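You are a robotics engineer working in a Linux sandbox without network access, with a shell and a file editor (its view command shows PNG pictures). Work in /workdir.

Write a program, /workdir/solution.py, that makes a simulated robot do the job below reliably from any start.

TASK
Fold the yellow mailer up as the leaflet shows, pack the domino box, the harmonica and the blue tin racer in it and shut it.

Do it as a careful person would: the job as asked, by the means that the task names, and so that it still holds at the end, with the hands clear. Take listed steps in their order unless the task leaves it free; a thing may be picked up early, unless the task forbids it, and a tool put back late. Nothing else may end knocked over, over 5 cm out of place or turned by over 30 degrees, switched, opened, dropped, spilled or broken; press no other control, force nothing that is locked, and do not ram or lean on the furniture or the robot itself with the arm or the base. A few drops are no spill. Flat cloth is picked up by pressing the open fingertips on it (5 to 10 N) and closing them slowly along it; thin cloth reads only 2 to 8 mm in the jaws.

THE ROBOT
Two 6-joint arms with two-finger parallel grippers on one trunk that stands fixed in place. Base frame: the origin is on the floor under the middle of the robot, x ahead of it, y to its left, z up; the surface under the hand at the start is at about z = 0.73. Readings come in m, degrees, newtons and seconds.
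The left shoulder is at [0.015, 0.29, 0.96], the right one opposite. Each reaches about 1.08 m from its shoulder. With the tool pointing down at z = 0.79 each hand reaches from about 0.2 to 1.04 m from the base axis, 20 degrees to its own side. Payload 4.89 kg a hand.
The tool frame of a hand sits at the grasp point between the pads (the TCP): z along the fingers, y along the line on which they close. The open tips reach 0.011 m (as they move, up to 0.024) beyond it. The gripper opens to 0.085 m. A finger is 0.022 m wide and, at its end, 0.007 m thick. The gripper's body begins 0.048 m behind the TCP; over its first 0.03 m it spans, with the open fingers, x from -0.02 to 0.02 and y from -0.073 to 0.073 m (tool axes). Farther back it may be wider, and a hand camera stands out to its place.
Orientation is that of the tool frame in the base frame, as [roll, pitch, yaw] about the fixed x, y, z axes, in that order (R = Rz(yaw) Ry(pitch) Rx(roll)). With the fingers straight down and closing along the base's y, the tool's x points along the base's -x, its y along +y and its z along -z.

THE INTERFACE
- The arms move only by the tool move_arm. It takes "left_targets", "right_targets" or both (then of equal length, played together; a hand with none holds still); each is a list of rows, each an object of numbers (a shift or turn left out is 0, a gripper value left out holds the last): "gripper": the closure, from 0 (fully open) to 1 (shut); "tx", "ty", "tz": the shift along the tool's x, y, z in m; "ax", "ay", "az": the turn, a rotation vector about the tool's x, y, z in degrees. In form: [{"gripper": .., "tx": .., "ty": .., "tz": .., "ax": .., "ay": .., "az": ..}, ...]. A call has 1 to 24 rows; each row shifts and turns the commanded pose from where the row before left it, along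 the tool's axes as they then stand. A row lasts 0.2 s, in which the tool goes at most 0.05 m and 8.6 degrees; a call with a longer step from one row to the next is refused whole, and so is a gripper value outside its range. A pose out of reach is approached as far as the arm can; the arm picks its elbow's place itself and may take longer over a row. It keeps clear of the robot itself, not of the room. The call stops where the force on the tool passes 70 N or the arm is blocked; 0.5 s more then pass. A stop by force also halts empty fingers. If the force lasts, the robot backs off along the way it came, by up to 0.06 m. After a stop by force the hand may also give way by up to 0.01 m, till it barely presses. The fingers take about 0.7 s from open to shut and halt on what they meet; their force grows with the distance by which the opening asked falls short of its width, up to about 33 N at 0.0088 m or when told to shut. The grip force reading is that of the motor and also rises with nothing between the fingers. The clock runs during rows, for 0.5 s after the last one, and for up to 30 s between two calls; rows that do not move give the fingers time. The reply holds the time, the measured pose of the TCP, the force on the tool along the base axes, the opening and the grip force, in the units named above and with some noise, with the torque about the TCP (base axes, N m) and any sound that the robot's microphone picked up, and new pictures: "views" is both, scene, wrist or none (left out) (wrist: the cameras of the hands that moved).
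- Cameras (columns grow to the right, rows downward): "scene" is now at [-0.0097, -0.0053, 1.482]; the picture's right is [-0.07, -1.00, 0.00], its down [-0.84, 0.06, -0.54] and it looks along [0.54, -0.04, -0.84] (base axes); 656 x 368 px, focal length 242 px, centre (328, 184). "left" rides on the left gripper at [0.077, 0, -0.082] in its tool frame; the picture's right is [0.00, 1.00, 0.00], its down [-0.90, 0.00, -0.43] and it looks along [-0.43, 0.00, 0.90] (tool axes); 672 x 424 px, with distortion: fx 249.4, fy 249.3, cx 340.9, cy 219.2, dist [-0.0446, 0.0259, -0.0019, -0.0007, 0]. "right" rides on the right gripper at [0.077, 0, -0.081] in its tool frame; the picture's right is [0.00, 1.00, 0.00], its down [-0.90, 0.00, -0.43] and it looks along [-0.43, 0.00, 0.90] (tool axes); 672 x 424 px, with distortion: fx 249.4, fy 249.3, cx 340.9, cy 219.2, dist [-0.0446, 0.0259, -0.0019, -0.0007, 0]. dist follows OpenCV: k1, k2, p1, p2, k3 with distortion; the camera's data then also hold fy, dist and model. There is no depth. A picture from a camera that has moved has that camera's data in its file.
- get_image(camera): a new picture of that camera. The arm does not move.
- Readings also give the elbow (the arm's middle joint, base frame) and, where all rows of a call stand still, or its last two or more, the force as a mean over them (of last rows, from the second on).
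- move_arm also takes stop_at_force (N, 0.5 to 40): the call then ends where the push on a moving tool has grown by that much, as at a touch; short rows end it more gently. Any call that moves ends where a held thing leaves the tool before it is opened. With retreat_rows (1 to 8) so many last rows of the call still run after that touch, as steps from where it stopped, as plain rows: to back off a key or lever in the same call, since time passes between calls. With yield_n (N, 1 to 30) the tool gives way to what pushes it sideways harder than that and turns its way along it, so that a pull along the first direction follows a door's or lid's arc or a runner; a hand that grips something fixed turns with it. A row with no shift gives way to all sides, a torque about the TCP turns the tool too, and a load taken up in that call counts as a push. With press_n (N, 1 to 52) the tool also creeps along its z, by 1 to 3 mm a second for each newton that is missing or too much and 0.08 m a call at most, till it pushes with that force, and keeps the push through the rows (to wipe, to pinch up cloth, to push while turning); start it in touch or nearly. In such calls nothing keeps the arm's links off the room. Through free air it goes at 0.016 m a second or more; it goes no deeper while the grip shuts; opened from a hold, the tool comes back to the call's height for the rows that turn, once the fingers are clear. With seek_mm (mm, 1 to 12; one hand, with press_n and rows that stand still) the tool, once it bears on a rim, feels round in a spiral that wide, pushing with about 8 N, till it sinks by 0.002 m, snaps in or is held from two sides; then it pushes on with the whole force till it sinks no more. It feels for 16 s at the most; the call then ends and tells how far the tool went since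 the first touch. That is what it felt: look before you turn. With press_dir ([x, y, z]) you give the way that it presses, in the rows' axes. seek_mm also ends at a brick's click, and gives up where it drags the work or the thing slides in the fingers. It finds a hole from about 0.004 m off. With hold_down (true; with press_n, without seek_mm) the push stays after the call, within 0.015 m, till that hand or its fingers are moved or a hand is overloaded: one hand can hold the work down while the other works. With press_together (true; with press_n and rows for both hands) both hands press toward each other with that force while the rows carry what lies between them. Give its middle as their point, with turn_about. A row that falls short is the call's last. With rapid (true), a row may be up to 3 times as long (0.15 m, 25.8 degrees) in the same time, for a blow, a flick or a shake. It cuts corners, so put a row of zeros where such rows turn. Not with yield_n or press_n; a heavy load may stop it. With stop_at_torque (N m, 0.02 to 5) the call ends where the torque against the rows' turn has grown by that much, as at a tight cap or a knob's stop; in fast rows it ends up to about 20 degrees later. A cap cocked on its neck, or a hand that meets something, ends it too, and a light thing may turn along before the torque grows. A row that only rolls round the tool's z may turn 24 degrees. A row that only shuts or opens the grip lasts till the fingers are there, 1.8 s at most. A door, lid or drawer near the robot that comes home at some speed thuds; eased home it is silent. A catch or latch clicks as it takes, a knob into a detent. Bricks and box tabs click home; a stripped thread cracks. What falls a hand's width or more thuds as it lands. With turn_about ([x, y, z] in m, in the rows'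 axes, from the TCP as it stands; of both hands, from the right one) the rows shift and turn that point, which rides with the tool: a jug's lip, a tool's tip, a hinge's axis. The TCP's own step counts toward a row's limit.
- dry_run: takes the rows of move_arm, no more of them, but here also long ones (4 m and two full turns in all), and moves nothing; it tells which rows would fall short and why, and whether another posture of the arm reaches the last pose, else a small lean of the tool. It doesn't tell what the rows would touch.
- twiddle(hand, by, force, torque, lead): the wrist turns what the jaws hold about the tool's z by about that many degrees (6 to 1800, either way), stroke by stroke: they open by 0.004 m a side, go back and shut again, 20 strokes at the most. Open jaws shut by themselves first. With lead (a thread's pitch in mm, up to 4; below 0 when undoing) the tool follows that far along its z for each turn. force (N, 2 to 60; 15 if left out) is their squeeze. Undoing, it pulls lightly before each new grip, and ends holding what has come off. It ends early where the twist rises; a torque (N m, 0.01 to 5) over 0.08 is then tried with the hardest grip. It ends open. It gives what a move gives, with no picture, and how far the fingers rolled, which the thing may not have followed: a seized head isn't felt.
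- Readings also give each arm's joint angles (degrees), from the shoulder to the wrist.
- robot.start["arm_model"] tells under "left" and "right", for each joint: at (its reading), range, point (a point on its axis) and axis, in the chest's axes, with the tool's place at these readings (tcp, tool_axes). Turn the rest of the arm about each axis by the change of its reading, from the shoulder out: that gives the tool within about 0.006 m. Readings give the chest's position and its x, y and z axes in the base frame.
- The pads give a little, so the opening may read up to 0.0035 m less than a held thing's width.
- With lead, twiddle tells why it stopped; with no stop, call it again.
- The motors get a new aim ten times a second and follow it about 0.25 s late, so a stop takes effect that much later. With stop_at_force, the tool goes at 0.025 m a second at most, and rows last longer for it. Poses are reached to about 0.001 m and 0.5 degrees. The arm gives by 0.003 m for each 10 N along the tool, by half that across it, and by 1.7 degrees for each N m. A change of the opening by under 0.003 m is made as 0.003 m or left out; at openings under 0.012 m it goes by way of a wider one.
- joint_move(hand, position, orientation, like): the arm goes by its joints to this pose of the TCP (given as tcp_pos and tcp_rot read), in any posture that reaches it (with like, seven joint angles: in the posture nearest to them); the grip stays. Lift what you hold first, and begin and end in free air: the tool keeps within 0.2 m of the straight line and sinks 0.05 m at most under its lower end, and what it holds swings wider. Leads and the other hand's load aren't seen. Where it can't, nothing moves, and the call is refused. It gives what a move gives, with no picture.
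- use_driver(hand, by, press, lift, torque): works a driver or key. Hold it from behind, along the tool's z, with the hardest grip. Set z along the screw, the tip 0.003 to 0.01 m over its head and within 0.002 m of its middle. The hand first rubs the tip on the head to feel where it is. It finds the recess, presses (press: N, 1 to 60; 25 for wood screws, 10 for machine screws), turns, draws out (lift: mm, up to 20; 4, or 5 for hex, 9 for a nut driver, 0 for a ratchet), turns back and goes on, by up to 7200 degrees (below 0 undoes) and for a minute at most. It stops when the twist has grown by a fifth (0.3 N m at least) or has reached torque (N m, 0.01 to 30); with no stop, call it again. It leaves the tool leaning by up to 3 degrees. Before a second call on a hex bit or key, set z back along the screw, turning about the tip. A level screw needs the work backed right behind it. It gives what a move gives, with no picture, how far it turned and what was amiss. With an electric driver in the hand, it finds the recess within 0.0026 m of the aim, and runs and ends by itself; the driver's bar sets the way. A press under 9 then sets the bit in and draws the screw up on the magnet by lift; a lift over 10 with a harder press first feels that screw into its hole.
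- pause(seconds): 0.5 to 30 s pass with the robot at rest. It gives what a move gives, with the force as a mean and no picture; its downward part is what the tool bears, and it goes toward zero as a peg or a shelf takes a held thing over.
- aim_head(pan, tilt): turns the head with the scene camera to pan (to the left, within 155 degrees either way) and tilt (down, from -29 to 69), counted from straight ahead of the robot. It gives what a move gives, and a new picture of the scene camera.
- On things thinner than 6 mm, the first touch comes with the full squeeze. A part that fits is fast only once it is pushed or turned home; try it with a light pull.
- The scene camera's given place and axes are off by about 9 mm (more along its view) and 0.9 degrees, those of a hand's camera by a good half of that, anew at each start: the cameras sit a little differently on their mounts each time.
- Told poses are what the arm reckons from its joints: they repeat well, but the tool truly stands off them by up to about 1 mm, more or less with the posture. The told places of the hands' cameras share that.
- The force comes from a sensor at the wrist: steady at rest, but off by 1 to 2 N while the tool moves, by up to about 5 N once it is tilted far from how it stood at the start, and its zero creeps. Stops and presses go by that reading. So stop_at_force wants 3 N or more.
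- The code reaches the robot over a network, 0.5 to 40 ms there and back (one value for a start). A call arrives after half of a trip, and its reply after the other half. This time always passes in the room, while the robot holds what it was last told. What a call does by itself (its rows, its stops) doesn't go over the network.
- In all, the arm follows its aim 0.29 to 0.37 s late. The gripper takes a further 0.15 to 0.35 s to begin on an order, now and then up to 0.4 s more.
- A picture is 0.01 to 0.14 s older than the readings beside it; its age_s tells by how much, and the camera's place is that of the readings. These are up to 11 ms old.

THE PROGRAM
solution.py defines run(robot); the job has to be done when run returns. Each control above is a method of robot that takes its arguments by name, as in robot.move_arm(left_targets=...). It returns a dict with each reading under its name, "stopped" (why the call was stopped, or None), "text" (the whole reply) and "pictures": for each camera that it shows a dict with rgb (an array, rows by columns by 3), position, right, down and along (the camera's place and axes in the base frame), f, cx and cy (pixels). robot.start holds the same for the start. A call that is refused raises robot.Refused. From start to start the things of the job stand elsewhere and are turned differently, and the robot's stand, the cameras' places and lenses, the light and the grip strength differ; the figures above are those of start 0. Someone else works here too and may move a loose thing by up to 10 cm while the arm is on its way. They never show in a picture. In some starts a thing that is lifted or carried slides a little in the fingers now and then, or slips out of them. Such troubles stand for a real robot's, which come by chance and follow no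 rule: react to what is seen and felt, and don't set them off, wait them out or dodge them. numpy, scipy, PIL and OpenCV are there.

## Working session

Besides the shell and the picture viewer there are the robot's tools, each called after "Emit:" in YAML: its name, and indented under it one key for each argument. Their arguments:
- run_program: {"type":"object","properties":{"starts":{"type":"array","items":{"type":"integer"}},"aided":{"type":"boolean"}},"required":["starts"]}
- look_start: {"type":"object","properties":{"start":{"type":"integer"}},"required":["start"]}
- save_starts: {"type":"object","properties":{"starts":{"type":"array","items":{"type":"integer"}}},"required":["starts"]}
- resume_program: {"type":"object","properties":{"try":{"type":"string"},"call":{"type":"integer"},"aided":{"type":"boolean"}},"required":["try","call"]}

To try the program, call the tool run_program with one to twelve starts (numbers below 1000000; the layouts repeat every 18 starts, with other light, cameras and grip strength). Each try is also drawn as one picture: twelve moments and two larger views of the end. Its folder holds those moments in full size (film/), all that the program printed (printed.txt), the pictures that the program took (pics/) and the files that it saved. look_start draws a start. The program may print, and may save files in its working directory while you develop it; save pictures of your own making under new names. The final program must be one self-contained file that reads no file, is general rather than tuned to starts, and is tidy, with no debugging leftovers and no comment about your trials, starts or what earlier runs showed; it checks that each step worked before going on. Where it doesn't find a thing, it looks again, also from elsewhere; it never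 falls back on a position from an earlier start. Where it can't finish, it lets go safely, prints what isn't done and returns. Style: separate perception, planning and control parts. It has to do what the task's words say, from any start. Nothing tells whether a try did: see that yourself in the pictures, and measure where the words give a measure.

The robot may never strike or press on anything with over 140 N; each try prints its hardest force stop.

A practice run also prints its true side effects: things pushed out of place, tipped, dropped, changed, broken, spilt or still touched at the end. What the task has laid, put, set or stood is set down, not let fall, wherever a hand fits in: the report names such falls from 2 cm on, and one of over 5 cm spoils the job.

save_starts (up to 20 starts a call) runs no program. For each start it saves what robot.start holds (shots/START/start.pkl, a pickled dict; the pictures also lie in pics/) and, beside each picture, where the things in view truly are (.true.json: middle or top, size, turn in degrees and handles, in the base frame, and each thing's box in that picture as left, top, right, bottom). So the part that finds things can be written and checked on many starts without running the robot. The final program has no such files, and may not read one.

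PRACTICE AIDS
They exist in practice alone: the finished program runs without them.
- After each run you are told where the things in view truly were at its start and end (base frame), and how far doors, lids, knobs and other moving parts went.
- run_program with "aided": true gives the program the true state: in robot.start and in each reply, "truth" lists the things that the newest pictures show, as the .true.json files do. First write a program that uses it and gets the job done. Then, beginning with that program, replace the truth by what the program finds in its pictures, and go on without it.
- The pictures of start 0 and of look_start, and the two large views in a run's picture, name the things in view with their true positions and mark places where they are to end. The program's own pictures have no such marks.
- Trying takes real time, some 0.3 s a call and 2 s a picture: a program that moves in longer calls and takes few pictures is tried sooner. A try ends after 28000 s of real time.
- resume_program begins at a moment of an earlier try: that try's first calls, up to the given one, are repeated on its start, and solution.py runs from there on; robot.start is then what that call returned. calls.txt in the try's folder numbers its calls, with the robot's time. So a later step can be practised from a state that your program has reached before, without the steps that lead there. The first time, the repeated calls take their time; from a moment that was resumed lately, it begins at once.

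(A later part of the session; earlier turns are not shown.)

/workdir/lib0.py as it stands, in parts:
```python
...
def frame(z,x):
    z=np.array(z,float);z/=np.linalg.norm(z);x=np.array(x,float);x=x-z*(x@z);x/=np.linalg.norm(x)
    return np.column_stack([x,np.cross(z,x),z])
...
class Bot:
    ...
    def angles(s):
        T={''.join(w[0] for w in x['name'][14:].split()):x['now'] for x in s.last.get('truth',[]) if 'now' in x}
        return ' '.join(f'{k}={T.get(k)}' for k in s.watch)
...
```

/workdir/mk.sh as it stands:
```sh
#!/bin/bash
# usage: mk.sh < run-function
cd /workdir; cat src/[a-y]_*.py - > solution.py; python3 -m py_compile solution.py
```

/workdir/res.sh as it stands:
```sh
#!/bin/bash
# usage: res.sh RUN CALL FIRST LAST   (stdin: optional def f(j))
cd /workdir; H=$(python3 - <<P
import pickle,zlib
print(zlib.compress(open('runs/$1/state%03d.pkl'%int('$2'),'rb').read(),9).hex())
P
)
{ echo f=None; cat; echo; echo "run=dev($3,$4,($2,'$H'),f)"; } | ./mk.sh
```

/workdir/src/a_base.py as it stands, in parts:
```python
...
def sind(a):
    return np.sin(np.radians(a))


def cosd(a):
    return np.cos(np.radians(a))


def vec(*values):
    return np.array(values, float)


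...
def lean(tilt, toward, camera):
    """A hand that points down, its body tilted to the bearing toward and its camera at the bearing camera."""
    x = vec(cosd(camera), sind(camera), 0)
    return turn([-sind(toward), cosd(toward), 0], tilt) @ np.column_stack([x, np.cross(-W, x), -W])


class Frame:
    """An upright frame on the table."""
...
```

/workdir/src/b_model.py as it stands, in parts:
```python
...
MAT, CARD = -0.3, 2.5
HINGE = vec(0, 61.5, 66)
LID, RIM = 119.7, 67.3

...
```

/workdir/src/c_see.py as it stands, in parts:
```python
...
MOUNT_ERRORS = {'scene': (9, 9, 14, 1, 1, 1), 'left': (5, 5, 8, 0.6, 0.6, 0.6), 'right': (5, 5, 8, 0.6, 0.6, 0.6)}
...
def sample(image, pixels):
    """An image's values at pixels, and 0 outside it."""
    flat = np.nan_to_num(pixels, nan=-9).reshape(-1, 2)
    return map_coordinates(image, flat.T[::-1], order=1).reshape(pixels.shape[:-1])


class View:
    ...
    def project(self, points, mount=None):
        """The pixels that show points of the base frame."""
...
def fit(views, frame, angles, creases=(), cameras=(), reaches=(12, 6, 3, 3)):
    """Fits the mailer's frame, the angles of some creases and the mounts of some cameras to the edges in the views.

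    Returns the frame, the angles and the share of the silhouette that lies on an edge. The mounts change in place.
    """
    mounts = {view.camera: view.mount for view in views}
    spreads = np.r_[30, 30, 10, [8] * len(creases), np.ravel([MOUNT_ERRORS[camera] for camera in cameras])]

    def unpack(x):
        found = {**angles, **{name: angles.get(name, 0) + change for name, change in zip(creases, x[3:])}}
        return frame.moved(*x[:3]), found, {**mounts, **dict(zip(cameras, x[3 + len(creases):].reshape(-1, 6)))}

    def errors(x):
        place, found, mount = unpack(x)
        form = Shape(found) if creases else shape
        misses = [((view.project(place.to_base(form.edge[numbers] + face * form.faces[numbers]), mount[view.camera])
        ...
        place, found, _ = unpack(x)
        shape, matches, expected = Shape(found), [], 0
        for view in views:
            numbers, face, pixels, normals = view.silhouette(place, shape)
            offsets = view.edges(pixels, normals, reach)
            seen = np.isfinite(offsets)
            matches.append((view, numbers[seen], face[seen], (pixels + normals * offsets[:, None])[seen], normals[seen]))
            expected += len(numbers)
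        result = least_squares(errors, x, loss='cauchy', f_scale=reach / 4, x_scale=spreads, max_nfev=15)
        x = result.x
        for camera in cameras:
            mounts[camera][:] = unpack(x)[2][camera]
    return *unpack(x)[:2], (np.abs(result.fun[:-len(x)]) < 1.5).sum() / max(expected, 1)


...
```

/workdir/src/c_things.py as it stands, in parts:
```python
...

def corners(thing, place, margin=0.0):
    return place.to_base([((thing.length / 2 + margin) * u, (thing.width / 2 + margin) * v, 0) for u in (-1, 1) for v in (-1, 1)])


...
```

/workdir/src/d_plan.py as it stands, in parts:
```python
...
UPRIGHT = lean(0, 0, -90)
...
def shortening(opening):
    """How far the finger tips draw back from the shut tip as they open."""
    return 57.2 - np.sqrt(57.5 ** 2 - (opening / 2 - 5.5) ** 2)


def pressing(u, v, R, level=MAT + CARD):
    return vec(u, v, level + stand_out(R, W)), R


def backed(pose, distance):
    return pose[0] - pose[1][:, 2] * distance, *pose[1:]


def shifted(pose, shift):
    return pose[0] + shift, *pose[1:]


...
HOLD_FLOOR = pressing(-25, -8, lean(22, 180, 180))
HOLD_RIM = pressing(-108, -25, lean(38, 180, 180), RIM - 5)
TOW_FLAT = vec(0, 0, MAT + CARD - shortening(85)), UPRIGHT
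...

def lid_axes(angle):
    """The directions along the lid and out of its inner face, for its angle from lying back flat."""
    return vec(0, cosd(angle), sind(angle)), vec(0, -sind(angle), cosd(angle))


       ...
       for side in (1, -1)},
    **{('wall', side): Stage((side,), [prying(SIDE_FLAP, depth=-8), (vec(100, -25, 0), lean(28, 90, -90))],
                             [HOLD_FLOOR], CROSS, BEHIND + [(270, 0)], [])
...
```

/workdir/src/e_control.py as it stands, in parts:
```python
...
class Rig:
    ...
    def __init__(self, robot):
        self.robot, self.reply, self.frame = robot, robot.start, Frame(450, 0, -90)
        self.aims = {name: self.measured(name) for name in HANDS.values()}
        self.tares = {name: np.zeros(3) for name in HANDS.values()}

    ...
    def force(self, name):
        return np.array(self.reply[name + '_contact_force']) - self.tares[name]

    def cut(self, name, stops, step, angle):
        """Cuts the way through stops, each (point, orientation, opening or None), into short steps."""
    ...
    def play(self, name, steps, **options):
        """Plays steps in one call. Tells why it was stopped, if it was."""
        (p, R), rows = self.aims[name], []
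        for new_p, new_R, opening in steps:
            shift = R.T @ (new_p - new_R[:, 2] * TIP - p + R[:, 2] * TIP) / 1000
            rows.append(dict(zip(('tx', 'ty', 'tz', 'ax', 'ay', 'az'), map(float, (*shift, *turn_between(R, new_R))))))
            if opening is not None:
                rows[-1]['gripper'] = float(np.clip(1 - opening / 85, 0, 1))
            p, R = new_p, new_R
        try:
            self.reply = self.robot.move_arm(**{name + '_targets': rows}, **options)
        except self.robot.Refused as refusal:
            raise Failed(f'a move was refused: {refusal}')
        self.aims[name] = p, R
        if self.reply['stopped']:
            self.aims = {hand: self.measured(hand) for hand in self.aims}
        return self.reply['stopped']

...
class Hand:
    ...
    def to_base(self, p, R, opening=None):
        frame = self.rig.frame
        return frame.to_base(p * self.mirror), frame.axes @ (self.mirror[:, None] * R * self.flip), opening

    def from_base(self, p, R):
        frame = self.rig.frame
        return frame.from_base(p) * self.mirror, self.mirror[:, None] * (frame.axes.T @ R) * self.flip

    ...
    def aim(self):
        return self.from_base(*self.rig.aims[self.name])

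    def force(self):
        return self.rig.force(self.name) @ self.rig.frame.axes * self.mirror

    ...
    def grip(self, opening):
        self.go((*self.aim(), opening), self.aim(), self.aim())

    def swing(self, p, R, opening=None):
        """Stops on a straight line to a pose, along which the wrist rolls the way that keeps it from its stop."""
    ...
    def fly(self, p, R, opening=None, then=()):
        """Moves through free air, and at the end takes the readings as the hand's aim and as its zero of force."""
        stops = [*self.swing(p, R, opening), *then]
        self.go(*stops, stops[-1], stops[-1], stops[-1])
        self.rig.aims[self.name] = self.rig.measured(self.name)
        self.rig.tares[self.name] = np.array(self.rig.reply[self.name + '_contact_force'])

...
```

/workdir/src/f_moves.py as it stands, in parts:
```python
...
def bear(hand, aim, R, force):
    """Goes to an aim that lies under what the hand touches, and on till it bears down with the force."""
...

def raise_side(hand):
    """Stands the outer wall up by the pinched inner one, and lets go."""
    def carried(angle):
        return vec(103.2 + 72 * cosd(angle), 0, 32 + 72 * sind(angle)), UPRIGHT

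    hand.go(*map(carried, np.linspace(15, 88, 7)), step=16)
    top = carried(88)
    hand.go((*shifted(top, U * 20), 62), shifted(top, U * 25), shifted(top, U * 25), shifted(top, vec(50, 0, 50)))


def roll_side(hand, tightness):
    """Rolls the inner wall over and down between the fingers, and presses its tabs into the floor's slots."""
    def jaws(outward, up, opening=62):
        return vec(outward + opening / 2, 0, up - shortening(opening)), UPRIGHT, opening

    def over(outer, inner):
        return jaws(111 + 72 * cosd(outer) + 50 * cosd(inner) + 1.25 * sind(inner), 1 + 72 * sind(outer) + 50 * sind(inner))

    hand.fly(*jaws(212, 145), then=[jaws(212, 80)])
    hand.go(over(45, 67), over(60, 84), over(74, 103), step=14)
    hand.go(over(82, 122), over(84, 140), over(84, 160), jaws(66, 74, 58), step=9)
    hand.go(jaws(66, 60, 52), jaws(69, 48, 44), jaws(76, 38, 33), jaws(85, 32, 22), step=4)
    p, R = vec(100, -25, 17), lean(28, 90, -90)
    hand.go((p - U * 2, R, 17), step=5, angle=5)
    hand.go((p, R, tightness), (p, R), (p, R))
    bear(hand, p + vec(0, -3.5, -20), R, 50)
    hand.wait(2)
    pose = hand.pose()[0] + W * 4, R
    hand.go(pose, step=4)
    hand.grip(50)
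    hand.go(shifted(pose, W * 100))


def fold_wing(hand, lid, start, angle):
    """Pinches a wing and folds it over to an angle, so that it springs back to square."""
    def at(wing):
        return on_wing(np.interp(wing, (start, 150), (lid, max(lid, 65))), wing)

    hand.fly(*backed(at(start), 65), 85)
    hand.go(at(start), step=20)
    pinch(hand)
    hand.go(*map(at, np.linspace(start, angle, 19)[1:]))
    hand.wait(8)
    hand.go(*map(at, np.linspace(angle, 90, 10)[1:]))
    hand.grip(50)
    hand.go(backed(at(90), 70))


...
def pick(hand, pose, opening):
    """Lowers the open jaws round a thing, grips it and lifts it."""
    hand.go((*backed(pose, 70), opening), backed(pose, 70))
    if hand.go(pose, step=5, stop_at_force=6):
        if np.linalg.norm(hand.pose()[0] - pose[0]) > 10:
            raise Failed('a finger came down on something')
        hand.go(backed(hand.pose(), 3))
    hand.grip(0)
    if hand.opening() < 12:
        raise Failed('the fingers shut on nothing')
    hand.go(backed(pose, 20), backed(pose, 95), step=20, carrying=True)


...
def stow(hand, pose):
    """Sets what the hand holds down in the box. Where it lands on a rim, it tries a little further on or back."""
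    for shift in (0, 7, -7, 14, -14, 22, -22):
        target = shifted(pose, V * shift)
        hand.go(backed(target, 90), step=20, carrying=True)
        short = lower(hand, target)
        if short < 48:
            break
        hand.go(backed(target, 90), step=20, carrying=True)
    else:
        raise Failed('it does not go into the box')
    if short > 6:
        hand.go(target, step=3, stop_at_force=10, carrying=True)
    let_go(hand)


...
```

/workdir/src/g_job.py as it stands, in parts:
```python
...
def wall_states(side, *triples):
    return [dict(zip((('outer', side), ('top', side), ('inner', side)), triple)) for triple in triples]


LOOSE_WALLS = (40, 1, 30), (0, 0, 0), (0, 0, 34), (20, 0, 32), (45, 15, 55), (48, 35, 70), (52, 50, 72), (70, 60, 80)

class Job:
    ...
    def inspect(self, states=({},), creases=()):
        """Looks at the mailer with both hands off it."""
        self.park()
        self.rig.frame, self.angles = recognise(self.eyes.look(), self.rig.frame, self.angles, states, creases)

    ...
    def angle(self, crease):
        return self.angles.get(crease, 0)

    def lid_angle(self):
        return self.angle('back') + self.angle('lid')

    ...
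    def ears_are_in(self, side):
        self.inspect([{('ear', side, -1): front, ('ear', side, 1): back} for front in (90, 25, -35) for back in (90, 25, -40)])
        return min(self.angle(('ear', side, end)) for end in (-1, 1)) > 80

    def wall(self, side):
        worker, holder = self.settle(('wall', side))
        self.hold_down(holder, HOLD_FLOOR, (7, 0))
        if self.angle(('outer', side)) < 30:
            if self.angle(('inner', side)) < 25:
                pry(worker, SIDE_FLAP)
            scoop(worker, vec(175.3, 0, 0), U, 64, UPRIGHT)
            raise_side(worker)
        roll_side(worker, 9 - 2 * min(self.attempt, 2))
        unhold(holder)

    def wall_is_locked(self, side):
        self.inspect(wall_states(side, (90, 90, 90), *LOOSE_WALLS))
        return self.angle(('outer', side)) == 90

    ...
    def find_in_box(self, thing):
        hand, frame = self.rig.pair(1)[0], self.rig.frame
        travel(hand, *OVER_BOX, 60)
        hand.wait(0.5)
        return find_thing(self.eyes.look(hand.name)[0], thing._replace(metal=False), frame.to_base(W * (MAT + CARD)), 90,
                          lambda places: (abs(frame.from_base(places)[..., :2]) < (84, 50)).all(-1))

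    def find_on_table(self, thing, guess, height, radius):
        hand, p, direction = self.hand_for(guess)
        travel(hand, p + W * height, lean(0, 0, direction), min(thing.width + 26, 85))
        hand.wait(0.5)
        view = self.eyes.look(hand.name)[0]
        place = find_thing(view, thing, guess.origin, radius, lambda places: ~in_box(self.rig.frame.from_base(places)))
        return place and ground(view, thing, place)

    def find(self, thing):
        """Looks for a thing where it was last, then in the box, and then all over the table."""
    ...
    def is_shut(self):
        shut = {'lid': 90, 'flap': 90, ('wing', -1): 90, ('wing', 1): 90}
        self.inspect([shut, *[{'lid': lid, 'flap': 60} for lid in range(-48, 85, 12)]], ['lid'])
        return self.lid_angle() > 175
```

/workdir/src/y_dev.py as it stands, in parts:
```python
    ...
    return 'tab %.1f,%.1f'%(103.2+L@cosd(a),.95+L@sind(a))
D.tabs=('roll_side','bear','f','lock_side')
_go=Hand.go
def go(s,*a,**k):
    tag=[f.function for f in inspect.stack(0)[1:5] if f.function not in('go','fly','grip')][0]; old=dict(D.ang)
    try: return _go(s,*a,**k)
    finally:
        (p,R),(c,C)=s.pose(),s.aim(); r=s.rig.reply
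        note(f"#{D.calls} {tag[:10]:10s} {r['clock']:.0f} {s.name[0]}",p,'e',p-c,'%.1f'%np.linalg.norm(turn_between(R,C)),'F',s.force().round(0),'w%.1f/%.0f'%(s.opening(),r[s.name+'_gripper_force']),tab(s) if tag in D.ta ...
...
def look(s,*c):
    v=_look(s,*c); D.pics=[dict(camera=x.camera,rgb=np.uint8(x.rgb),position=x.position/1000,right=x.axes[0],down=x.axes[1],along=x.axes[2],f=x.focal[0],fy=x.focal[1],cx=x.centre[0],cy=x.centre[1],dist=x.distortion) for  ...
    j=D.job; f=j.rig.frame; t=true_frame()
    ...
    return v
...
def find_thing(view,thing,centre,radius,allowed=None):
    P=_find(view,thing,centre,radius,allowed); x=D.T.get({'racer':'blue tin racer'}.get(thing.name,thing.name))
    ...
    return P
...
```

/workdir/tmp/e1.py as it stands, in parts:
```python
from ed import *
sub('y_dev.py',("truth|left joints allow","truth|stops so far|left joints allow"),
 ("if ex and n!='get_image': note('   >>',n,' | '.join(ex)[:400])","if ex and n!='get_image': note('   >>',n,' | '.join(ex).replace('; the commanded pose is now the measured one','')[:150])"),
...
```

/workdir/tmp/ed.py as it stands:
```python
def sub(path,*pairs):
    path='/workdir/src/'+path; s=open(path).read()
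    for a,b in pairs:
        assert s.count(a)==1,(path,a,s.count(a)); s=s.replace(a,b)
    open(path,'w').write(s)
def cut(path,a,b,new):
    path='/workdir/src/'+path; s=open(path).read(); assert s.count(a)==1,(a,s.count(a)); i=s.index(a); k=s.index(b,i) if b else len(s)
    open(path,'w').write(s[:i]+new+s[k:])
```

```bash
cd /workdir/tmp; cat > e2.py <<'E'
from ed import *
sub('c_see.py',
("    spreads = np.r_[30, 30, 10, [8] * len(creases), np.ravel([MOUNT_ERRORS[camera] for camera in cameras])]\n",
 "    spreads = np.r_[30, 30, 10, [8] * len(creases), np.ravel([MOUNT_ERRORS[camera] for camera in cameras])]\n"
 "    limits = np.r_[[np.inf] * 3, [16] * len(creases), [np.inf] * 6 * len(cameras)]\n"),
("least_squares(errors, x, loss='cauchy', f_scale=reach / 4, x_scale=spreads, max_nfev=15)","least_squares(errors, x, bounds=(-limits, limits), loss='cauchy', f_scale=reach / 4, x_scale=spreads, max_nfev=15)"))
sub('c_things.py',("def corners(thing, place, margin=0.0):",'''def place_by_end(view, thing, place, way):
    """A thing's frame from where yellow card begins beyond the end that points a way; metal mirrors the lid at the other."""
    along, steps = place.axes[:, 0] * np.sign(place.axes[:, 0] @ way), np.arange(-20, 21)
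    beyond = sample(view.yellow, view.project(place.origin + W * thing.top + along * (thing.length / 2 + steps[:, None]))) > 0.5
    if along @ way < 0.7 or beyond[0] or not beyond.any():
        return place
    x, y, z = place.origin + along * (steps[beyond.argmax()] - 1.5)
    return Frame(x, y, place.yaw, z)


def corners(thing, place, margin=0.0):'''))
sub('d_plan.py',("HOLD_RIM = pressing(-108, -25, lean(38, 180, 180), RIM - 5)","HOLD_RIM = vec(-106.5, -25, 65), lean(38, 180, 180)"),
("def lid_axes(angle):",'''def over_wall(u, w, opening=62):
    """The jaws open along U, with the tip of the pad that is nearer to the box's middle at a point."""
    return vec(u + opening / 2, 0, w - shortening(opening)), UPRIGHT, opening


def along_inner(outer, inner):
    """A point near the edge of the inner wall, for the angles at which the outer and the inner wall stand."""
    return 103.2 + 72 * cosd(outer) + 50 * cosd(inner), 1 + 72 * sind(outer) + 50 * sind(inner)


def behind_inner(outer, inner):
    u, w = along_inner(outer, inner)
    return over_wall(u + 7.8 + 1.25 * sind(inner), w)


ON_WALL = vec(100, -25, 17), lean(28, 90, -90)


def lid_axes(angle):'''),
("(vec(100, -25, 0), lean(28, 90, -90))]","shifted(ON_WALL, -W * 20)]"))
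sub('b_model.py',("LID, RIM = 119.7, 67.3","LID = 119.7"))
sub('e_control.py',
("self.robot, self.reply, self.frame = robot, robot.start, Frame(450, 0, -90)","self.robot, self.reply, self.frame, self.clicks = robot, robot.start, Frame(450, 0, -90), 0"),
("        self.aims[name] = p, R\n        if self.reply['stopped']:","        self.aims[name] = p, R\n        self.clicks += self.reply['text'].count('click')\n        if self.reply['stopped']:"),
('''        """Moves through free air, and at the end takes the readings as the hand's aim and as its zero of force."""
        stops = [*self.swing(p, R, opening), *then]
        self.go(*stops, stops[-1], stops[-1], stops[-1])
''','''        self.arrive(*self.swing(p, R, opening), *then)

    def arrive(self, *stops, **options):
        """Moves through free air, and at the end takes the readings as the hand's aim and as its zero of force."""
        self.go(*stops, stops[-1], stops[-1], stops[-1], **options)
'''))
cut('f_moves.py','def raise_side(hand):','def fold_wing(','''def raise_side(hand):
    """Stands the outer wall up by the pinched inner one, and lets go."""
    def carried(angle):
        return vec(103.2 + 72 * cosd(angle), 0, 31 + 72 * sind(angle)), UPRIGHT

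    hand.go(*map(carried, np.linspace(15, 76, 6)), step=16)
    bear(hand, *carried(88), 0)
    top = hand.aim()
    hand.go((*shifted(top, U * 20), 62), shifted(top, U * 25), shifted(top, U * 25), shifted(top, vec(50, 0, 50)))


def roll_side(hand):
    """Rolls the inner wall, which stands up, over and down between the fingers."""
    hand.fly(*over_wall(212, 145), then=[over_wall(212, 80)])
    hand.go(behind_inner(45, 67), behind_inner(60, 84), behind_inner(74, 103), step=14)
    hand.go(behind_inner(82, 122), behind_inner(84, 140), behind_inner(84, 160), over_wall(66, 74, 58), step=9)
    hand.go(over_wall(66, 60, 52), over_wall(69, 48, 44), over_wall(76, 38, 33), over_wall(85, 32, 22), step=4)


def gather_side(hand, outer, inner):
    """Takes a wall that has sprung half open between the fingers again."""
    u, w = along_inner(outer, inner)
    hand.fly(*over_wall(u + 16, w + 70, 85), then=[over_wall(u + 12, w + 12, 85)])
    hand.go(over_wall(98, 50, 85), over_wall(92, 50, 55), over_wall(85, 52, 38), over_wall(76, 45, 36),
            over_wall(76, 38, 33), over_wall(85, 32, 22), step=4)


def lock_side(hand):
    """Squeezes the rolled wall and presses on it with the palm till its tabs click into the floor's slots."""
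    (p, R), clicks = ON_WALL, hand.rig.clicks
    hand.go((p - U * 2, R, 17), step=5, angle=5)
    for opening in (0, 7, 0):
        hand.go((p, R), step=3)
        hand.grip(opening)
        p = vec(hand.pose()[0][0], *p[1:])
        bear(hand, p + vec(0, -3.5, -20), R, 45)
        hand.grip(15)
        if hand.rig.clicks > clicks:
            bear(hand, *hand.aim(), 52)
            break
    pose = hand.pose()[0] + W * 4, R
    hand.go(pose, step=4)
    hand.grip(50)
    hand.go(shifted(pose, W * 100))


''')
sub('f_moves.py',("    hand.go((*backed(pose, 70), opening), backed(pose, 70))\n","    hand.arrive((*backed(pose, 70), opening))\n"),
("        hand.go(backed(target, 90), step=20, carrying=True)\n        short =","        hand.arrive(backed(target, 90), step=20, carrying=True)\n        short ="))
sub('g_job.py',
("(45, 15, 55), (48, 35, 70), (52, 50, 72), (70, 60, 80)","(45, 5, 48), (48, 12, 72), (52, 37, 78), (52, 52, 74), (70, 60, 80)"),
("for back in (90, 25, -40)])","for back in (90, 25, -40)],\n                     ['front', 'back'])"),
("""        if self.angle(('outer', side)) < 30:
            if self.angle(('inner', side)) < 25:
""","""        outer, top, inner = (self.angle((part, side)) for part in ('outer', 'top', 'inner'))
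        if outer < 30:
            if inner < 25:
"""),
("        roll_side(worker, 9 - 2 * min(self.attempt, 2))\n","""        if outer + top + inner < 120:
            roll_side(worker)
        else:
            gather_side(worker, outer, outer + top + inner)
        lock_side(worker)
"""),
("self.inspect(wall_states(side, (90, 90, 90), *LOOSE_WALLS))","self.inspect(wall_states(side, (90, 90, 90), *LOOSE_WALLS), ['front', 'back'])"),
("""        return find_thing(self.eyes.look(hand.name)[0], thing._replace(metal=False), frame.to_base(W * (MAT + CARD)), 90,
                          lambda places: (abs(frame.from_base(places)[..., :2]) < (84, 50)).all(-1))
""","""        view = self.eyes.look(hand.name)[0]
        place = find_thing(view, thing._replace(metal=False), frame.to_base(W * (MAT + CARD)), 90,
                           lambda places: (abs(frame.from_base(places)[..., :2]) < (84, 50)).all(-1))
        return place_by_end(view, thing, place, -frame.axes[:, 1]) if place and thing.metal else place
"""),
("""        self.inspect([shut, *[{'lid': lid, 'flap': 60} for lid in range(-48, 85, 12)]], ['lid'])
        return self.lid_angle() > 175""","""        self.inspect([shut, *[{**shut, 'lid': lid} for lid in (83, 76, 69)], *[{'lid': lid, 'flap': 60} for lid in range(-48, 85, 6)]])
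        return self.angle('lid') == 90"""))
sub('y_dev.py',("D.tabs=('roll_side','bear','f','lock_side')","D.tabs=('roll_side','bear','gather_side','lock_side')"),("not in('go','fly','grip')","not in('go','fly','grip','arrive')"))
E
python3 e2.py; cd ..; grep -n "RIM\b" src/*.py | grep -v HOLD_RIM; ./res.sh 043_start17 161 6 7 </dev/null
```

```text
(no output)
```

Emit:
resume_program:
  try: "043_start17"
  call: 161
  aided: true

```text
start 17: the program ran to its end; ended at 633 s after 156 calls; force stops 0; side effects: none; picture: runs/045_start17/film.png
truly, at the start (base frame, m): yellow mailer middle [0.417, 0.101, 0.731], turned -89.0 degrees; domino box middle [0.452, -0.212, 0.748], turned -88.0 degrees; yellow mailer inside top [0.421, 0.101, 0.733], turned -89.0 degrees; harmonica middle [0.622, -0.214, 0.748], turned -87.0 degrees; blue tin racer middle [0.542, -0.213, 0.748], turned -97.0 degrees; posting board middle [0.522, -0.213, 0.734], turned -91.0 degrees; yellow mailer back wall middle [0.511, 0.102, 0.731], turned to -0.0 degrees (shut 90.0, open 0.0); yellow mailer lid middle [0.603, 0.104, 0.731], turned to -0.0 degrees (shut 90.0, open 0.0); yellow mailer left lid wing middle [0.602, 0.22, 0.731], turned to 0.0 degrees (shut 90.0, open 0.0); yellow mailer left back ear middle [0.507, 0.23, 0.731], turned to 0.0 degrees (shut 90.0, open 0.0); yellow mailer right lid wing middle [0.606, -0.012, 0.731], turned to 0.0 degrees (shut 90.0, open 0.0); yellow mailer right back ear middle [0.511, -0.025, 0.731], turned to 0.0 degrees (shut 90.0, open 0.0); yellow mailer tuck flap middle [0.692, 0.105, 0.731], turned to -0.0 degrees (shut 90.0, open 0.0); yellow mailer right inner wall middle [0.42, -0.106, 0.731], turned to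 0.0 degrees (shut 90.0, open 0.0); yellow mailer left outer wall middle [0.415, 0.237, 0.731], turned to 0.0 degrees (shut 90.0, open 0.0); yellow mailer right outer wall middle [0.419, -0.035, 0.731], turned to 0.0 degrees (shut 90.0, open 0.0)
truly, at the end (base frame, m): yellow mailer middle [0.402, 0.143, 0.731], turned -101.0 degrees; domino box middle [0.452, -0.212, 0.748], turned -88.0 degrees; yellow mailer inside top [0.406, 0.142, 0.733], turned -101.0 degrees; harmonica middle [0.622, -0.214, 0.748], turned -87.0 degrees; blue tin racer middle [0.542, -0.213, 0.748], turned -97.0 degrees; yellow mailer right lid wing middle [0.488, 0.009, 0.835], turned to -1.1 degrees (shut 90.0, open 0.0); yellow mailer left lid wing middle [0.53, 0.237, 0.835], turned to 0.3 degrees (shut 90.0, open 0.0); yellow mailer right wall top middle [0.384, 0.045, 0.796], turned to 92.4 degrees (shut 90.0, open 0.0); yellow mailer left wall top middle [0.42, 0.242, 0.797], turned to 79.9 degrees (shut 90.0, open 0.0); yellow mailer right back ear middle [0.417, 0.038, 0.763], turned to 89.5 degrees (shut 90.0, open 0.0); yellow mailer right outer wall middle [0.383, 0.041, 0.764], turned to 89.6 degrees (shut 90.0, open 0.0); yellow mailer left back ear middle [0.454, 0.235, 0.763], turned to 89.6 degrees (shut 90.0, open 0.0); yellow mailer right inner wall middle [0.384, 0.048, 0.764], turned to 87.0 degrees (shut 90.0, open 0.0); yellow mailer left outer wall middle [0.421, 0.245, 0.764], turned to 89.7 degrees (shut 90.0, open 0.0); yellow mailer left inner wall middle [0.42, 0.238, 0.766], turned to 99.4 degrees (shut 90.0, open 0.0); yellow mailer right front ear middle [0.35, 0.051, 0.763], turned to 89.5 degrees (shut 90.0, open 0.0)
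truly, parts that move: yellow mailer back wall turns from 90 (shut) to 0 (open) degrees: -0 at the start, -0.1 to 159.6 on the way, 89.9 at the end; yellow mailer lid turns from 90 (shut) to 0 (open) degrees: -0 at the start, -82.8 to 6.1 on the way, -50.7 at the end; yellow mailer left lid wing turns from 90 (shut) to 0 (open) degrees: 0 at the start, 0 to 0.4 on the way, 0.3 at the end; yellow mailer left back ear turns from 90 (shut) to 0 (open) degrees: 0 at the start, -73.3 to 153.8 on the way, 89.6 at the end; yellow mailer right lid wing turns from 90 (shut) to 0 (open) degrees: 0 at the start, -3.3 to 0.5 on the way, -1.1 at the end; yellow mailer right back ear turns from 90 (shut) to 0 (open) degrees: 0 at the start, -73.3 to 154.4 on the way, 89.5 at the end; yellow mailer tuck flap turns from 90 (shut) to 0 (open) degrees: -0 at the start, -31.8 to 90.2 on the way, 4.4 at the end; yellow mailer right inner wall turns from 90 (shut) to 0 (open) degrees: 0 at the start, 0 to 138.5 on the way, 87 at the end
the left side wall: the left hand fell short
the right side wall: the right hand fell short
the right side wall: the right hand fell short
The mailer is folded, packed and shut.
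```

```bash
cd /workdir; cut -c1-170 runs/045_start17/log.txt | grep -vE ' (park|unhold|feel|hold|pry|scoop) '
```

```text
== step 6 the left side wall #161
=- #167 hold_down at 414,139,-94 moved 0.6 err [-0.6 -0.6] 0.5 bare 23 cpu 0.1 
#177 pinch      383 l [175.8   0.7  39.2] e [0.5 0.7 0.2] 0.2 F [ 1.  1. -0.] w3.2/19   
#178 raise_side 385 l [122.4   0.6 103.9] e [1.8 0.6 3. ] 0.8 F [ 4. -1.  6.] w3.2/19   inn-=18 top-=-2 out-=75
#179 bear       387 l [107.2   0.6 106.3] e [1.5 0.6 3.3] 0.5 F [ 2. -1.  7.] w3.2/19 tab 105.4,139.2  inn-=7 out-=88
#180 raise_side 389 l [156.1   0.5 153. ] e [0.3 0.5 0. ] 0.4 F [-1. -0. -0.] w62.3/0   inn-=30 top-=1
#181 roll_side  391 l [243.    0.6  74.6] e [-0.   0.6  0.3] 0.3 F [-1. -1. -0.] w62.3/0 tab 178.7,110.8  out-=40
#182 roll_side  393 l [152.3  -0.1 113.1] e [ 0.5 -0.1 -0.2] 0.2 F [ 2. -0. -1.] w62.1/0 tab 104.5,129.2  inn-=42 top-=3 out-=68
#183 roll_side  396 l [95.6 -0.2 69.7] e [ 0.6 -0.2  0.4] 0.1 F [1. 2. 2.] w58.4/0 tab 45.4,72.5  inn-=87 top-=11 out-=82
   >> move_arm stopped in row 12 (left hand): the held thing left the tool
#186 roll_side  402 l [95.5 -0.  31.7] e [-0.5 -0.  -0.3] 0.3 F [-3.  0.  1.] w24.4/4 tab 71.9,13.1  back=85 inn-=138 top-=16 out-=90
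#187 lock_side  404 l [ 98.6 -22.9  19.6] e [0.6 2.1 2.6] 0.3 F [1. 5. 3.] w18.4/4 tab 85.7,6.1  inn-=127 top-=42
   >> move_arm stopped in row 1 (left hand): the held thing left the tool
#190 lock_side  408 l [ 99.4 -24.5  18. ] e [-0.6  0.5  1. ] 0.2 F [-1.  1.  1.] w17.3/2 tab 87.0,5.5  top-=45
#191 lock_side  410 l [103.2 -24.6  17.9] e [3.2 0.4 0.9] 0.5 F [11.  0.  4.] w9.7/19 tab 96.2,3.5  inn-=123 top-=56
#192 bear       412 l [103.3 -24.5  10.6] e [ 0.   4.  13.6] 0.3 F [-1.  0. 40.] w9.7/19 tab 96.5,1.7  inn-=107 top-=73
   >> move_arm heard: click, click
#193 bear       413 l [103.3 -24.    9.6] e [ 0.1  4.5 14.4] 0.7 F [-1. -1. 45.] w9.7/20 tab 96.5,0.8  inn-=99 top-=81
#195 lock_side  416 l [103.  -23.8  10.1] e [0. 0. 0.] 0.0 F [ 0. -1.  4.] w14.5/0 tab 95.4,0.9  front=88 back=88
FAILED #195 the left side wall the left hand fell short
#196 withdraw   417 l [-103.   -23.8   10.1] e [0. 0. 0.] 0.0 F [-1. -1.  4.] w14.5/0   
#197 withdraw   419 l [-103.3  -23.9   10.2] e [-0.3 -0.   0.1] 0.1 F [-1. -1.  4.] w30.8/0   
#199 withdraw   422 l [-104.4   -6.1  145.3] e [0. 0. 0.] 0.0 F [-1.  0.  0.] w30.8/0   
#200 withdraw   424 r [21.6 -8.5  7.8] e [0.1 0.  0.6] 0.2 F [-1. -1.  4.] w0.0/14   
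#201 withdraw   426 r [ 38.5  -8.4 159.2] e [-0.3  0.3 -0.8] 0.1 F [-1. -0. -0.] w0.0/19   
== #206 wall_is_locked at 414,143,-94 moved 4.0 err [ 0.1 -0. ] 0.3 bare 0 cpu 0.3 front=90/88 back=87/88 out-=90/90 top-=90/80 inn-=90/99
== step 7 the right side wall #206
=- #212 hold_down at 414,143,-94 moved 0.7 err [-0.3  0.3] 0.3 bare 0 cpu 0.1 
#222 pinch      465 r [175.3  -0.4  38.8] e [-0.  -0.4 -0.2] 0.2 F [ 2. -0.  0.] w3.2/19   
#223 raise_side 467 r [121.   -0.5 104.3] e [ 0.4 -0.5  3.4] 0.4 F [ 4. -2.  8.] w3.2/19   out+=76 top+=-2 inn+=18
#224 bear       469 r [105.7  -0.7 106.3] e [-0.  -0.7  3.3] 0.2 F [ 3. -2.  8.] w3.2/19 tab 104.8,139.3  out+=88 inn+=6
#225 raise_side 471 r [155.6   0.1 153. ] e [-0.1  0.1  0. ] 0.3 F [ 0. -0. -1.] w62.8/0   top+=1 inn+=30
#226 roll_side  473 r [242.9  -0.7  74.9] e [-0.1 -0.7  0.6] 0.3 F [-0. -0.  0.] w62.8/0 tab 178.8,110.8  out+=40
#227 roll_side  477 r [152.3   0.9 112.8] e [ 0.4  0.9 -0.5] 0.3 F [ 1. -0. -0.] w62.3/0 tab 105.1,129.0  out+=68 top+=3 inn+=42
#228 roll_side  479 r [95.   1.2 69.4] e [-0.   1.2  0.1] 0.3 F [1. 1. 0.] w58.0/0 tab 46.3,71.4  out+=81 top+=11 inn+=88
#229 roll_side  482 r [94.1  0.8 33.4] e [-1.9  0.8  1.4] 0.7 F [-6.  0.  3.] w23.2/3 tab 73.2,12.4  out+=90 top+=17 inn+=138
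   >> move_arm stopped in row 6 (right hand): the held thing left the tool
   >> move_arm stopped in row 1 (right hand): the held thing left the tool
#234 lock_side  490 r [ 97.2 -24.4  17.7] e [-0.8  0.6  0.7] 0.2 F [-2.  3. -0.] w17.7/1 tab 87.2,5.6  top+=44 inn+=127
#235 lock_side  490 r [ 98.7 -24.3  17.6] e [-1.3  0.7  0.6] 0.2 F [-3.  1.  0.] w17.9/2 tab 88.4,5.3  
#236 lock_side  492 r [101.1 -24.6  16.9] e [ 1.1  0.4 -0.1] 0.3 F [ 2.  3. -0.] w9.2/24 tab 96.5,3.5  top+=57 inn+=122
#237 bear       494 r [101.1 -24.6  12.7] e [-0.   3.9 15.7] 0.2 F [ 9.  0. 40.] w9.2/23 tab 96.5,3.0  top+=62 inn+=118
#238 bear       495 r [101.1 -24.7  11.7] e [ 0.   3.8 16.7] 0.3 F [ 9.  1. 45.] w9.2/24 tab 96.7,2.1  top+=70 inn+=111
#240 lock_side  499 r [101.2 -24.3  12.7] e [0. 0. 0.] 0.0 F [-0.  1.  2.] w15.6/0 tab 93.3,2.8  top+=64 inn+=113
FAILED #240 the right side wall the right hand fell short
#241 withdraw   500 r [101.2 -24.4  12.7] e [ 0.  -0.1  0. ] 0.0 F [-0.  1.  2.] w15.6/0   
#242 withdraw   501 r [101.3 -24.4  13. ] e [ 0.2 -0.   0.3] 0.1 F [0. 1. 3.] w31.5/0   top+=60 inn+=110
#244 withdraw   505 r [100.8  -7.2 142.3] e [0. 0. 0.] 0.0 F [ 0.  1. -1.] w31.5/0   top+=36 inn+=74
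#245 withdraw   506 l [-24.3  -7.9   7.1] e [-0.   0.   0.5] 0.2 F [1. 0. 6.] w0.0/14   
#246 withdraw   509 l [-42.   -8.7 158.5] e [-0.7 -0.1 -1.5] 0.1 F [-1.  1. -0.] w0.0/20   out+=52
== #251 wall_is_locked at 414,143,-95 moved 1.4 err [ 0.8 -0.2] 0.7 bare 5 cpu 0.3 front=90/88 back=87/88 top-=90/80 inn-=90/99 out+=48/52 top+=12/36 inn+=72/74
=- #257 hold_down at 415,146,-96 moved 5.1 err [ 4.1 -0.7] 1.7 bare 3 cpu 0.1 
#258 gather_sid 529 r [172.4  -0.4  90.8] e [-0.  -0.4  0.3] 0.2 F [1. 0. 1.] w85.1/0 tab 81.1,80.1  
#260 gather_sid 538 r [97.8  0.5 33.6] e [1.8 0.5 1.6] 0.6 F [ 5. -0.  5.] w23.9/4 tab 75.4,7.8  ear+-=90 ear++=91 out+=90 back=91 top+=50 inn+=110
#261 lock_side  540 r [100.1 -22.4  18.8] e [2.1 2.6 1.8] 0.4 F [6. 6. 5.] w18.4/5 tab 85.7,5.0  top+=52 inn+=118
   >> move_arm stopped in row 1 (right hand): the held thing left the tool
#264 lock_side  543 r [100.4 -24.2  17.6] e [0.4 0.8 0.6] 0.2 F [3. 2. 3.] w17.7/3 tab 87.0,4.8  
#265 lock_side  545 r [104.6 -24.1  17.3] e [4.6 0.9 0.3] 1.0 F [15.  4.  4.] w9.7/23 tab 96.6,3.3  top+=58 inn+=121
#266 bear       548 r [104.4 -24.5  12.7] e [-0.2  4.  15.7] 0.7 F [ 8.  1. 43.] w9.7/23 tab 96.6,2.6  top+=66 inn+=114
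#268 lock_side  551 r [104.8 -24.2  13.2] e [0. 0. 0.] 0.0 F [-2. -1.  1.] w15.6/1 tab 93.2,3.0  top+=62
FAILED #268 the right side wall the right hand fell short
#269 withdraw   552 r [104.8 -24.2  13.2] e [0. 0. 0.] 0.0 F [-2. -1.  1.] w15.6/0   
#270 withdraw   553 r [104.9 -24.   13.3] e [0.  0.2 0.1] 0.2 F [-1.  1.  2.] w31.5/0   top+=58 inn+=111
#272 withdraw   557 r [104.5  -7.8 143.8] e [0. 0. 0.] 0.0 F [-1.  0. -1.] w31.5/0   top+=36 inn+=74
#273 withdraw   558 l [-21.2  -8.7   7. ] e [ 0.1 -0.1  0.7] 0.2 F [-0. -1.  4.] w0.0/13   
#274 withdraw   561 l [-38.4  -9.5 159.6] e [-0.3 -0.  -0.4] 0.2 F [ 0.  0. -1.] w0.0/19   out+=52 lid=-47
== #279 wall_is_locked at 414,143,-95 moved 4.3 err [0.9 0.4] 0.2 bare 6 cpu 0.3 front=90/89 back=90/91 top-=90/80 inn-=90/99 top+=12/36
#280 settle     569 r [-260.2    9.9  184.7] e [-0.2 -0.1 -0.3] 0.1 F [-0.  0.  0.] w0.0/19   
#281 tow        572 l [ 44.5 -62.1  50.4] e [-0.5 -0.6  0.4] 0.2 F [ 0. -0.  0.] w40.0/0   
#282 tow        573 l [ 44.7 -60.7  42.1] e [-0.3  0.8  0.1] 0.3 F [0. 0. 1.] w40.0/0   
#283 pinch      575 l [ 44.7 -60.6  42.2] e [-0.3  0.9  0.2] 0.4 F [-0.  1.  1.] w2.8/19   
#284 tow        578 l [ 50.3 -68.3  42. ] e [0.1 1.  0. ] 0.5 F [-1.  1.  0.] w2.8/19   
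#285 tow        579 l [ 50.3 -68.3  42. ] e [0.1 1.  0. ] 0.4 F [-0.  1.  1.] w40.0/0   
#286 tow        581 l [ 50.4 -68.8 142. ] e [0.2 0.6 0. ] 0.4 F [0. 0. 0.] w40.0/0   
== #291 settle at 403,144,-101 moved 2.5 err [ 1.3 -0.9] 0.9 bare 7 cpu 0.1 top-=90/80 inn-=90/99 top+=12/36
=- #297 hold_down at 404,148,-101 moved 4.6 err [ 5.4 -1. ] 0.6 bare 3 cpu 0.1 
#298 gather_sid 600 r [172.5  -0.3  90.8] e [ 0.1 -0.3  0.3] 0.3 F [-1.  0.  1.] w85.1/0 tab 81.1,80.1  
#300 gather_sid 608 r [98.3  0.6 33.3] e [2.3 0.6 1.3] 0.8 F [7. 0. 6.] w23.7/5 tab 72.1,9.2  out+=90 top+=49 inn+=108
#301 lock_side  610 r [100.6 -22.2  18.4] e [2.6 2.8 1.4] 0.8 F [8. 6. 5.] w18.9/5 tab 85.3,5.1  top+=52 inn+=117
#302 lock_side  611 r [101.4 -23.9  17.1] e [1.4 1.1 0.1] 0.6 F [4. 4. 3.] w17.9/3 tab 86.8,4.8  
#303 lock_side  613 r [105.4 -24.1  16.6] e [ 5.4  0.9 -0.4] 1.0 F [17.  2.  4.] w9.2/23 tab 96.6,3.3  top+=58 inn+=121
#304 bear       615 r [105.5 -24.2  12.6] e [ 0.1  4.3 15.6] 0.6 F [ 4.  1. 43.] w9.2/23 tab 96.6,2.8  top+=63 inn+=116
   >> move_arm heard: click, click
#305 lock_side  617 r [103.3 -22.9   8. ] e [-2.   5.6 11. ] 1.4 F [ 0.  5. 32.] w15.2/0 tab 96.6,-0.6  top+=92 inn+=89
#306 bear       618 r [103.3 -22.9   8. ] e [-2.   5.6 11. ] 1.4 F [ 1.  5. 32.] w15.2/0 tab 96.6,-0.6  
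#307 bear       619 r [102.9 -22.7   7.7] e [-2.5  5.8 16.7] 1.8 F [ 1.  1. 46.] w15.2/0 tab 96.6,-0.7  
#308 bear       620 r [102.7 -22.7   7.5] e [-2.6  5.8 18.8] 1.8 F [ 2. -1. 56.] w15.6/0 tab 96.6,-0.8  
#309 lock_side  622 r [103.6 -22.1  10.9] e [ 0.8  0.7 -0.6] 0.4 F [-1. -1.  0.] w15.2/0 tab 95.4,-0.6  
#310 lock_side  624 r [103.7 -22.4  11.2] e [ 1.   0.4 -0.3] 0.4 F [-1. -0. -0.] w50.4/0 tab 95.4,-0.6  
#311 lock_side  625 r [103.3 -22.9 111.3] e [ 0.6 -0.2 -0.2] 0.4 F [-1.  1. -1.] w50.4/0 tab 95.4,-0.6  
== #317 wall_is_locked at 402,143,-101 moved 6.1 err [0.2 0.1] 0.1 bare 3 cpu 0.3 front=92/90 back=89/90 lid=-42/-51 top-=90/80 inn-=90/99 out+=90/90 top+=90/92 inn+=90/8
```

```bash
cd /workdir/tmp; cat > e3.py <<'E'
from ed import *
sub('f_moves.py',("""    for opening in (0, 7, 0):""","""    for opening in (5, 0, 5):"""),
("""        bear(hand, p + vec(0, -3.5, -20), R, 45)
        hand.grip(15)
        if hand.rig.clicks > clicks:
            bear(hand, *hand.aim(), 52)
            break
    pose = hand.pose()[0] + W * 4, R
    hand.go(pose, step=4)
    hand.grip(50)
    hand.go(shifted(pose, W * 100))
""","""        bear(hand, p + vec(0, -3.5, -20), R, 56)
        hand.go((hand.pose()[0], R), step=4)
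        hand.grip(15)
        if hand.rig.clicks > clicks:
            bear(hand, p + vec(0, -3.5, -20), R, 50)
            break
    pose = hand.pose()[0] + W * 4, R
    hand.go(pose, step=4)
    hand.grip(50)
    hand.go(shifted(pose, W * 100))
"""))
sub('g_job.py',("""        self.inspect(wall_states(side, (90, 90, 90), *LOOSE_WALLS), ['front', 'back'])
        return self.angle(('outer', side)) == 90""","""        locked, *loose = wall_states(side, (90, 90, 90), *LOOSE_WALLS)
        self.inspect([locked, *loose], ['front', 'back', ('outer', side), ('top', side)])
        if self.angle(('outer', side)) < 82:
            return False
        self.angles.update(locked)
        return True"""))
E
python3 e3.py; cd ..; ./res.sh 043_start17 161 6 7 </dev/null
cat > lg.sh <<'E'
#!/bin/bash
# usage: lg.sh RUN [regex of extra lines]
grep -E "^(==|FAILED|=- .*(see|err \[ *-?([3-9]|[0-9]{2})))|>> .*(limit|blocked|thud|crack)${2:+|$2}" /workdir/runs/$1/log.txt | cut -c1-${W:-170}
E
chmod +x lg.sh
```

```text
(no output)
```

Emit:
resume_program:
  try: "043_start17"
  call: 161
  aided: true

```text
start 17: the program ran to its end; ended at 519 s after 93 calls; force stops 0; side effects: none; picture: runs/046_start17/film.png
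truly, at the start (base frame, m): yellow mailer middle [0.417, 0.101, 0.731], turned -89.0 degrees; domino box middle [0.452, -0.212, 0.748], turned -88.0 degrees; yellow mailer inside top [0.421, 0.101, 0.733], turned -89.0 degrees; harmonica middle [0.622, -0.214, 0.748], turned -87.0 degrees; blue tin racer middle [0.542, -0.213, 0.748], turned -97.0 degrees; posting board middle [0.522, -0.213, 0.734], turned -91.0 degrees; yellow mailer back wall middle [0.511, 0.102, 0.731], turned to -0.0 degrees (shut 90.0, open 0.0); yellow mailer lid middle [0.603, 0.104, 0.731], turned to -0.0 degrees (shut 90.0, open 0.0); yellow mailer left lid wing middle [0.602, 0.22, 0.731], turned to 0.0 degrees (shut 90.0, open 0.0); yellow mailer left back ear middle [0.507, 0.23, 0.731], turned to 0.0 degrees (shut 90.0, open 0.0); yellow mailer right lid wing middle [0.606, -0.012, 0.731], turned to 0.0 degrees (shut 90.0, open 0.0); yellow mailer right back ear middle [0.511, -0.025, 0.731], turned to 0.0 degrees (shut 90.0, open 0.0); yellow mailer tuck flap middle [0.692, 0.105, 0.731], turned to -0.0 degrees (shut 90.0, open 0.0); yellow mailer right inner wall middle [0.42, -0.106, 0.731], turned to 0.0 degrees (shut 90.0, open 0.0); yellow mailer left outer wall middle [0.415, 0.237, 0.731], turned to 0.0 degrees (shut 90.0, open 0.0); yellow mailer right outer wall middle [0.419, -0.035, 0.731], turned to 0.0 degrees (shut 90.0, open 0.0)
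truly, at the end (base frame, m): yellow mailer middle [0.413, 0.141, 0.731], turned -94.0 degrees; domino box middle [0.452, -0.212, 0.748], turned -88.0 degrees; yellow mailer inside top [0.417, 0.141, 0.733], turned -94.0 degrees; harmonica middle [0.622, -0.214, 0.748], turned -87.0 degrees; blue tin racer middle [0.542, -0.213, 0.748], turned -97.0 degrees; yellow mailer right lid wing middle [0.511, 0.018, 0.839], turned to -1.2 degrees (shut 90.0, open 0.0); yellow mailer left lid wing middle [0.526, 0.25, 0.839], turned to 0.3 degrees (shut 90.0, open 0.0); yellow mailer right wall top middle [0.406, 0.041, 0.796], turned to 91.7 degrees (shut 90.0, open 0.0); yellow mailer left wall top middle [0.42, 0.241, 0.796], turned to 90.8 degrees (shut 90.0, open 0.0); yellow mailer right back ear middle [0.441, 0.039, 0.763], turned to 89.5 degrees (shut 90.0, open 0.0); yellow mailer right outer wall middle [0.406, 0.037, 0.764], turned to 89.6 degrees (shut 90.0, open 0.0); yellow mailer left back ear middle [0.454, 0.238, 0.763], turned to 89.5 degrees (shut 90.0, open 0.0); yellow mailer left outer wall middle [0.42, 0.244, 0.764], turned to 89.6 degrees (shut 90.0, open 0.0); yellow mailer right inner wall middle [0.407, 0.045, 0.764], turned to 87.6 degrees (shut 90.0, open 0.0); yellow mailer left inner wall middle [0.42, 0.237, 0.764], turned to 88.6 degrees (shut 90.0, open 0.0); yellow mailer right front ear middle [0.372, 0.043, 0.763], turned to 89.5 degrees (shut 90.0, open 0.0)
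truly, parts that move: yellow mailer back wall turns from 90 (shut) to 0 (open) degrees: -0 at the start, -0 to 89.2 on the way, 89.2 at the end; yellow mailer lid turns from 90 (shut) to 0 (open) degrees: -0 at the start, -44.3 to -0 on the way, -44.3 at the end; yellow mailer left lid wing turns from 90 (shut) to 0 (open) degrees: 0 at the start, 0 to 0.4 on the way, 0.3 at the end; yellow mailer left back ear turns from 90 (shut) to 0 (open) degrees: 0 at the start, 0 to 90.5 on the way, 89.5 at the end; yellow mailer right lid wing turns from 90 (shut) to 0 (open) degrees: 0 at the start, -1.4 to 0 on the way, -1.2 at the end; yellow mailer right back ear turns from 90 (shut) to 0 (open) degrees: 0 at the start, 0 to 90.6 on the way, 89.5 at the end; yellow mailer tuck flap turns from 90 (shut) to 0 (open) degrees: -0 at the start, -0 to -0 on the way, -0 at the end; yellow mailer right inner wall turns from 90 (shut) to 0 (open) degrees: 0 at the start, 0 to 138.5 on the way, 87.6 at the end
The mailer is folded, packed and shut.
```

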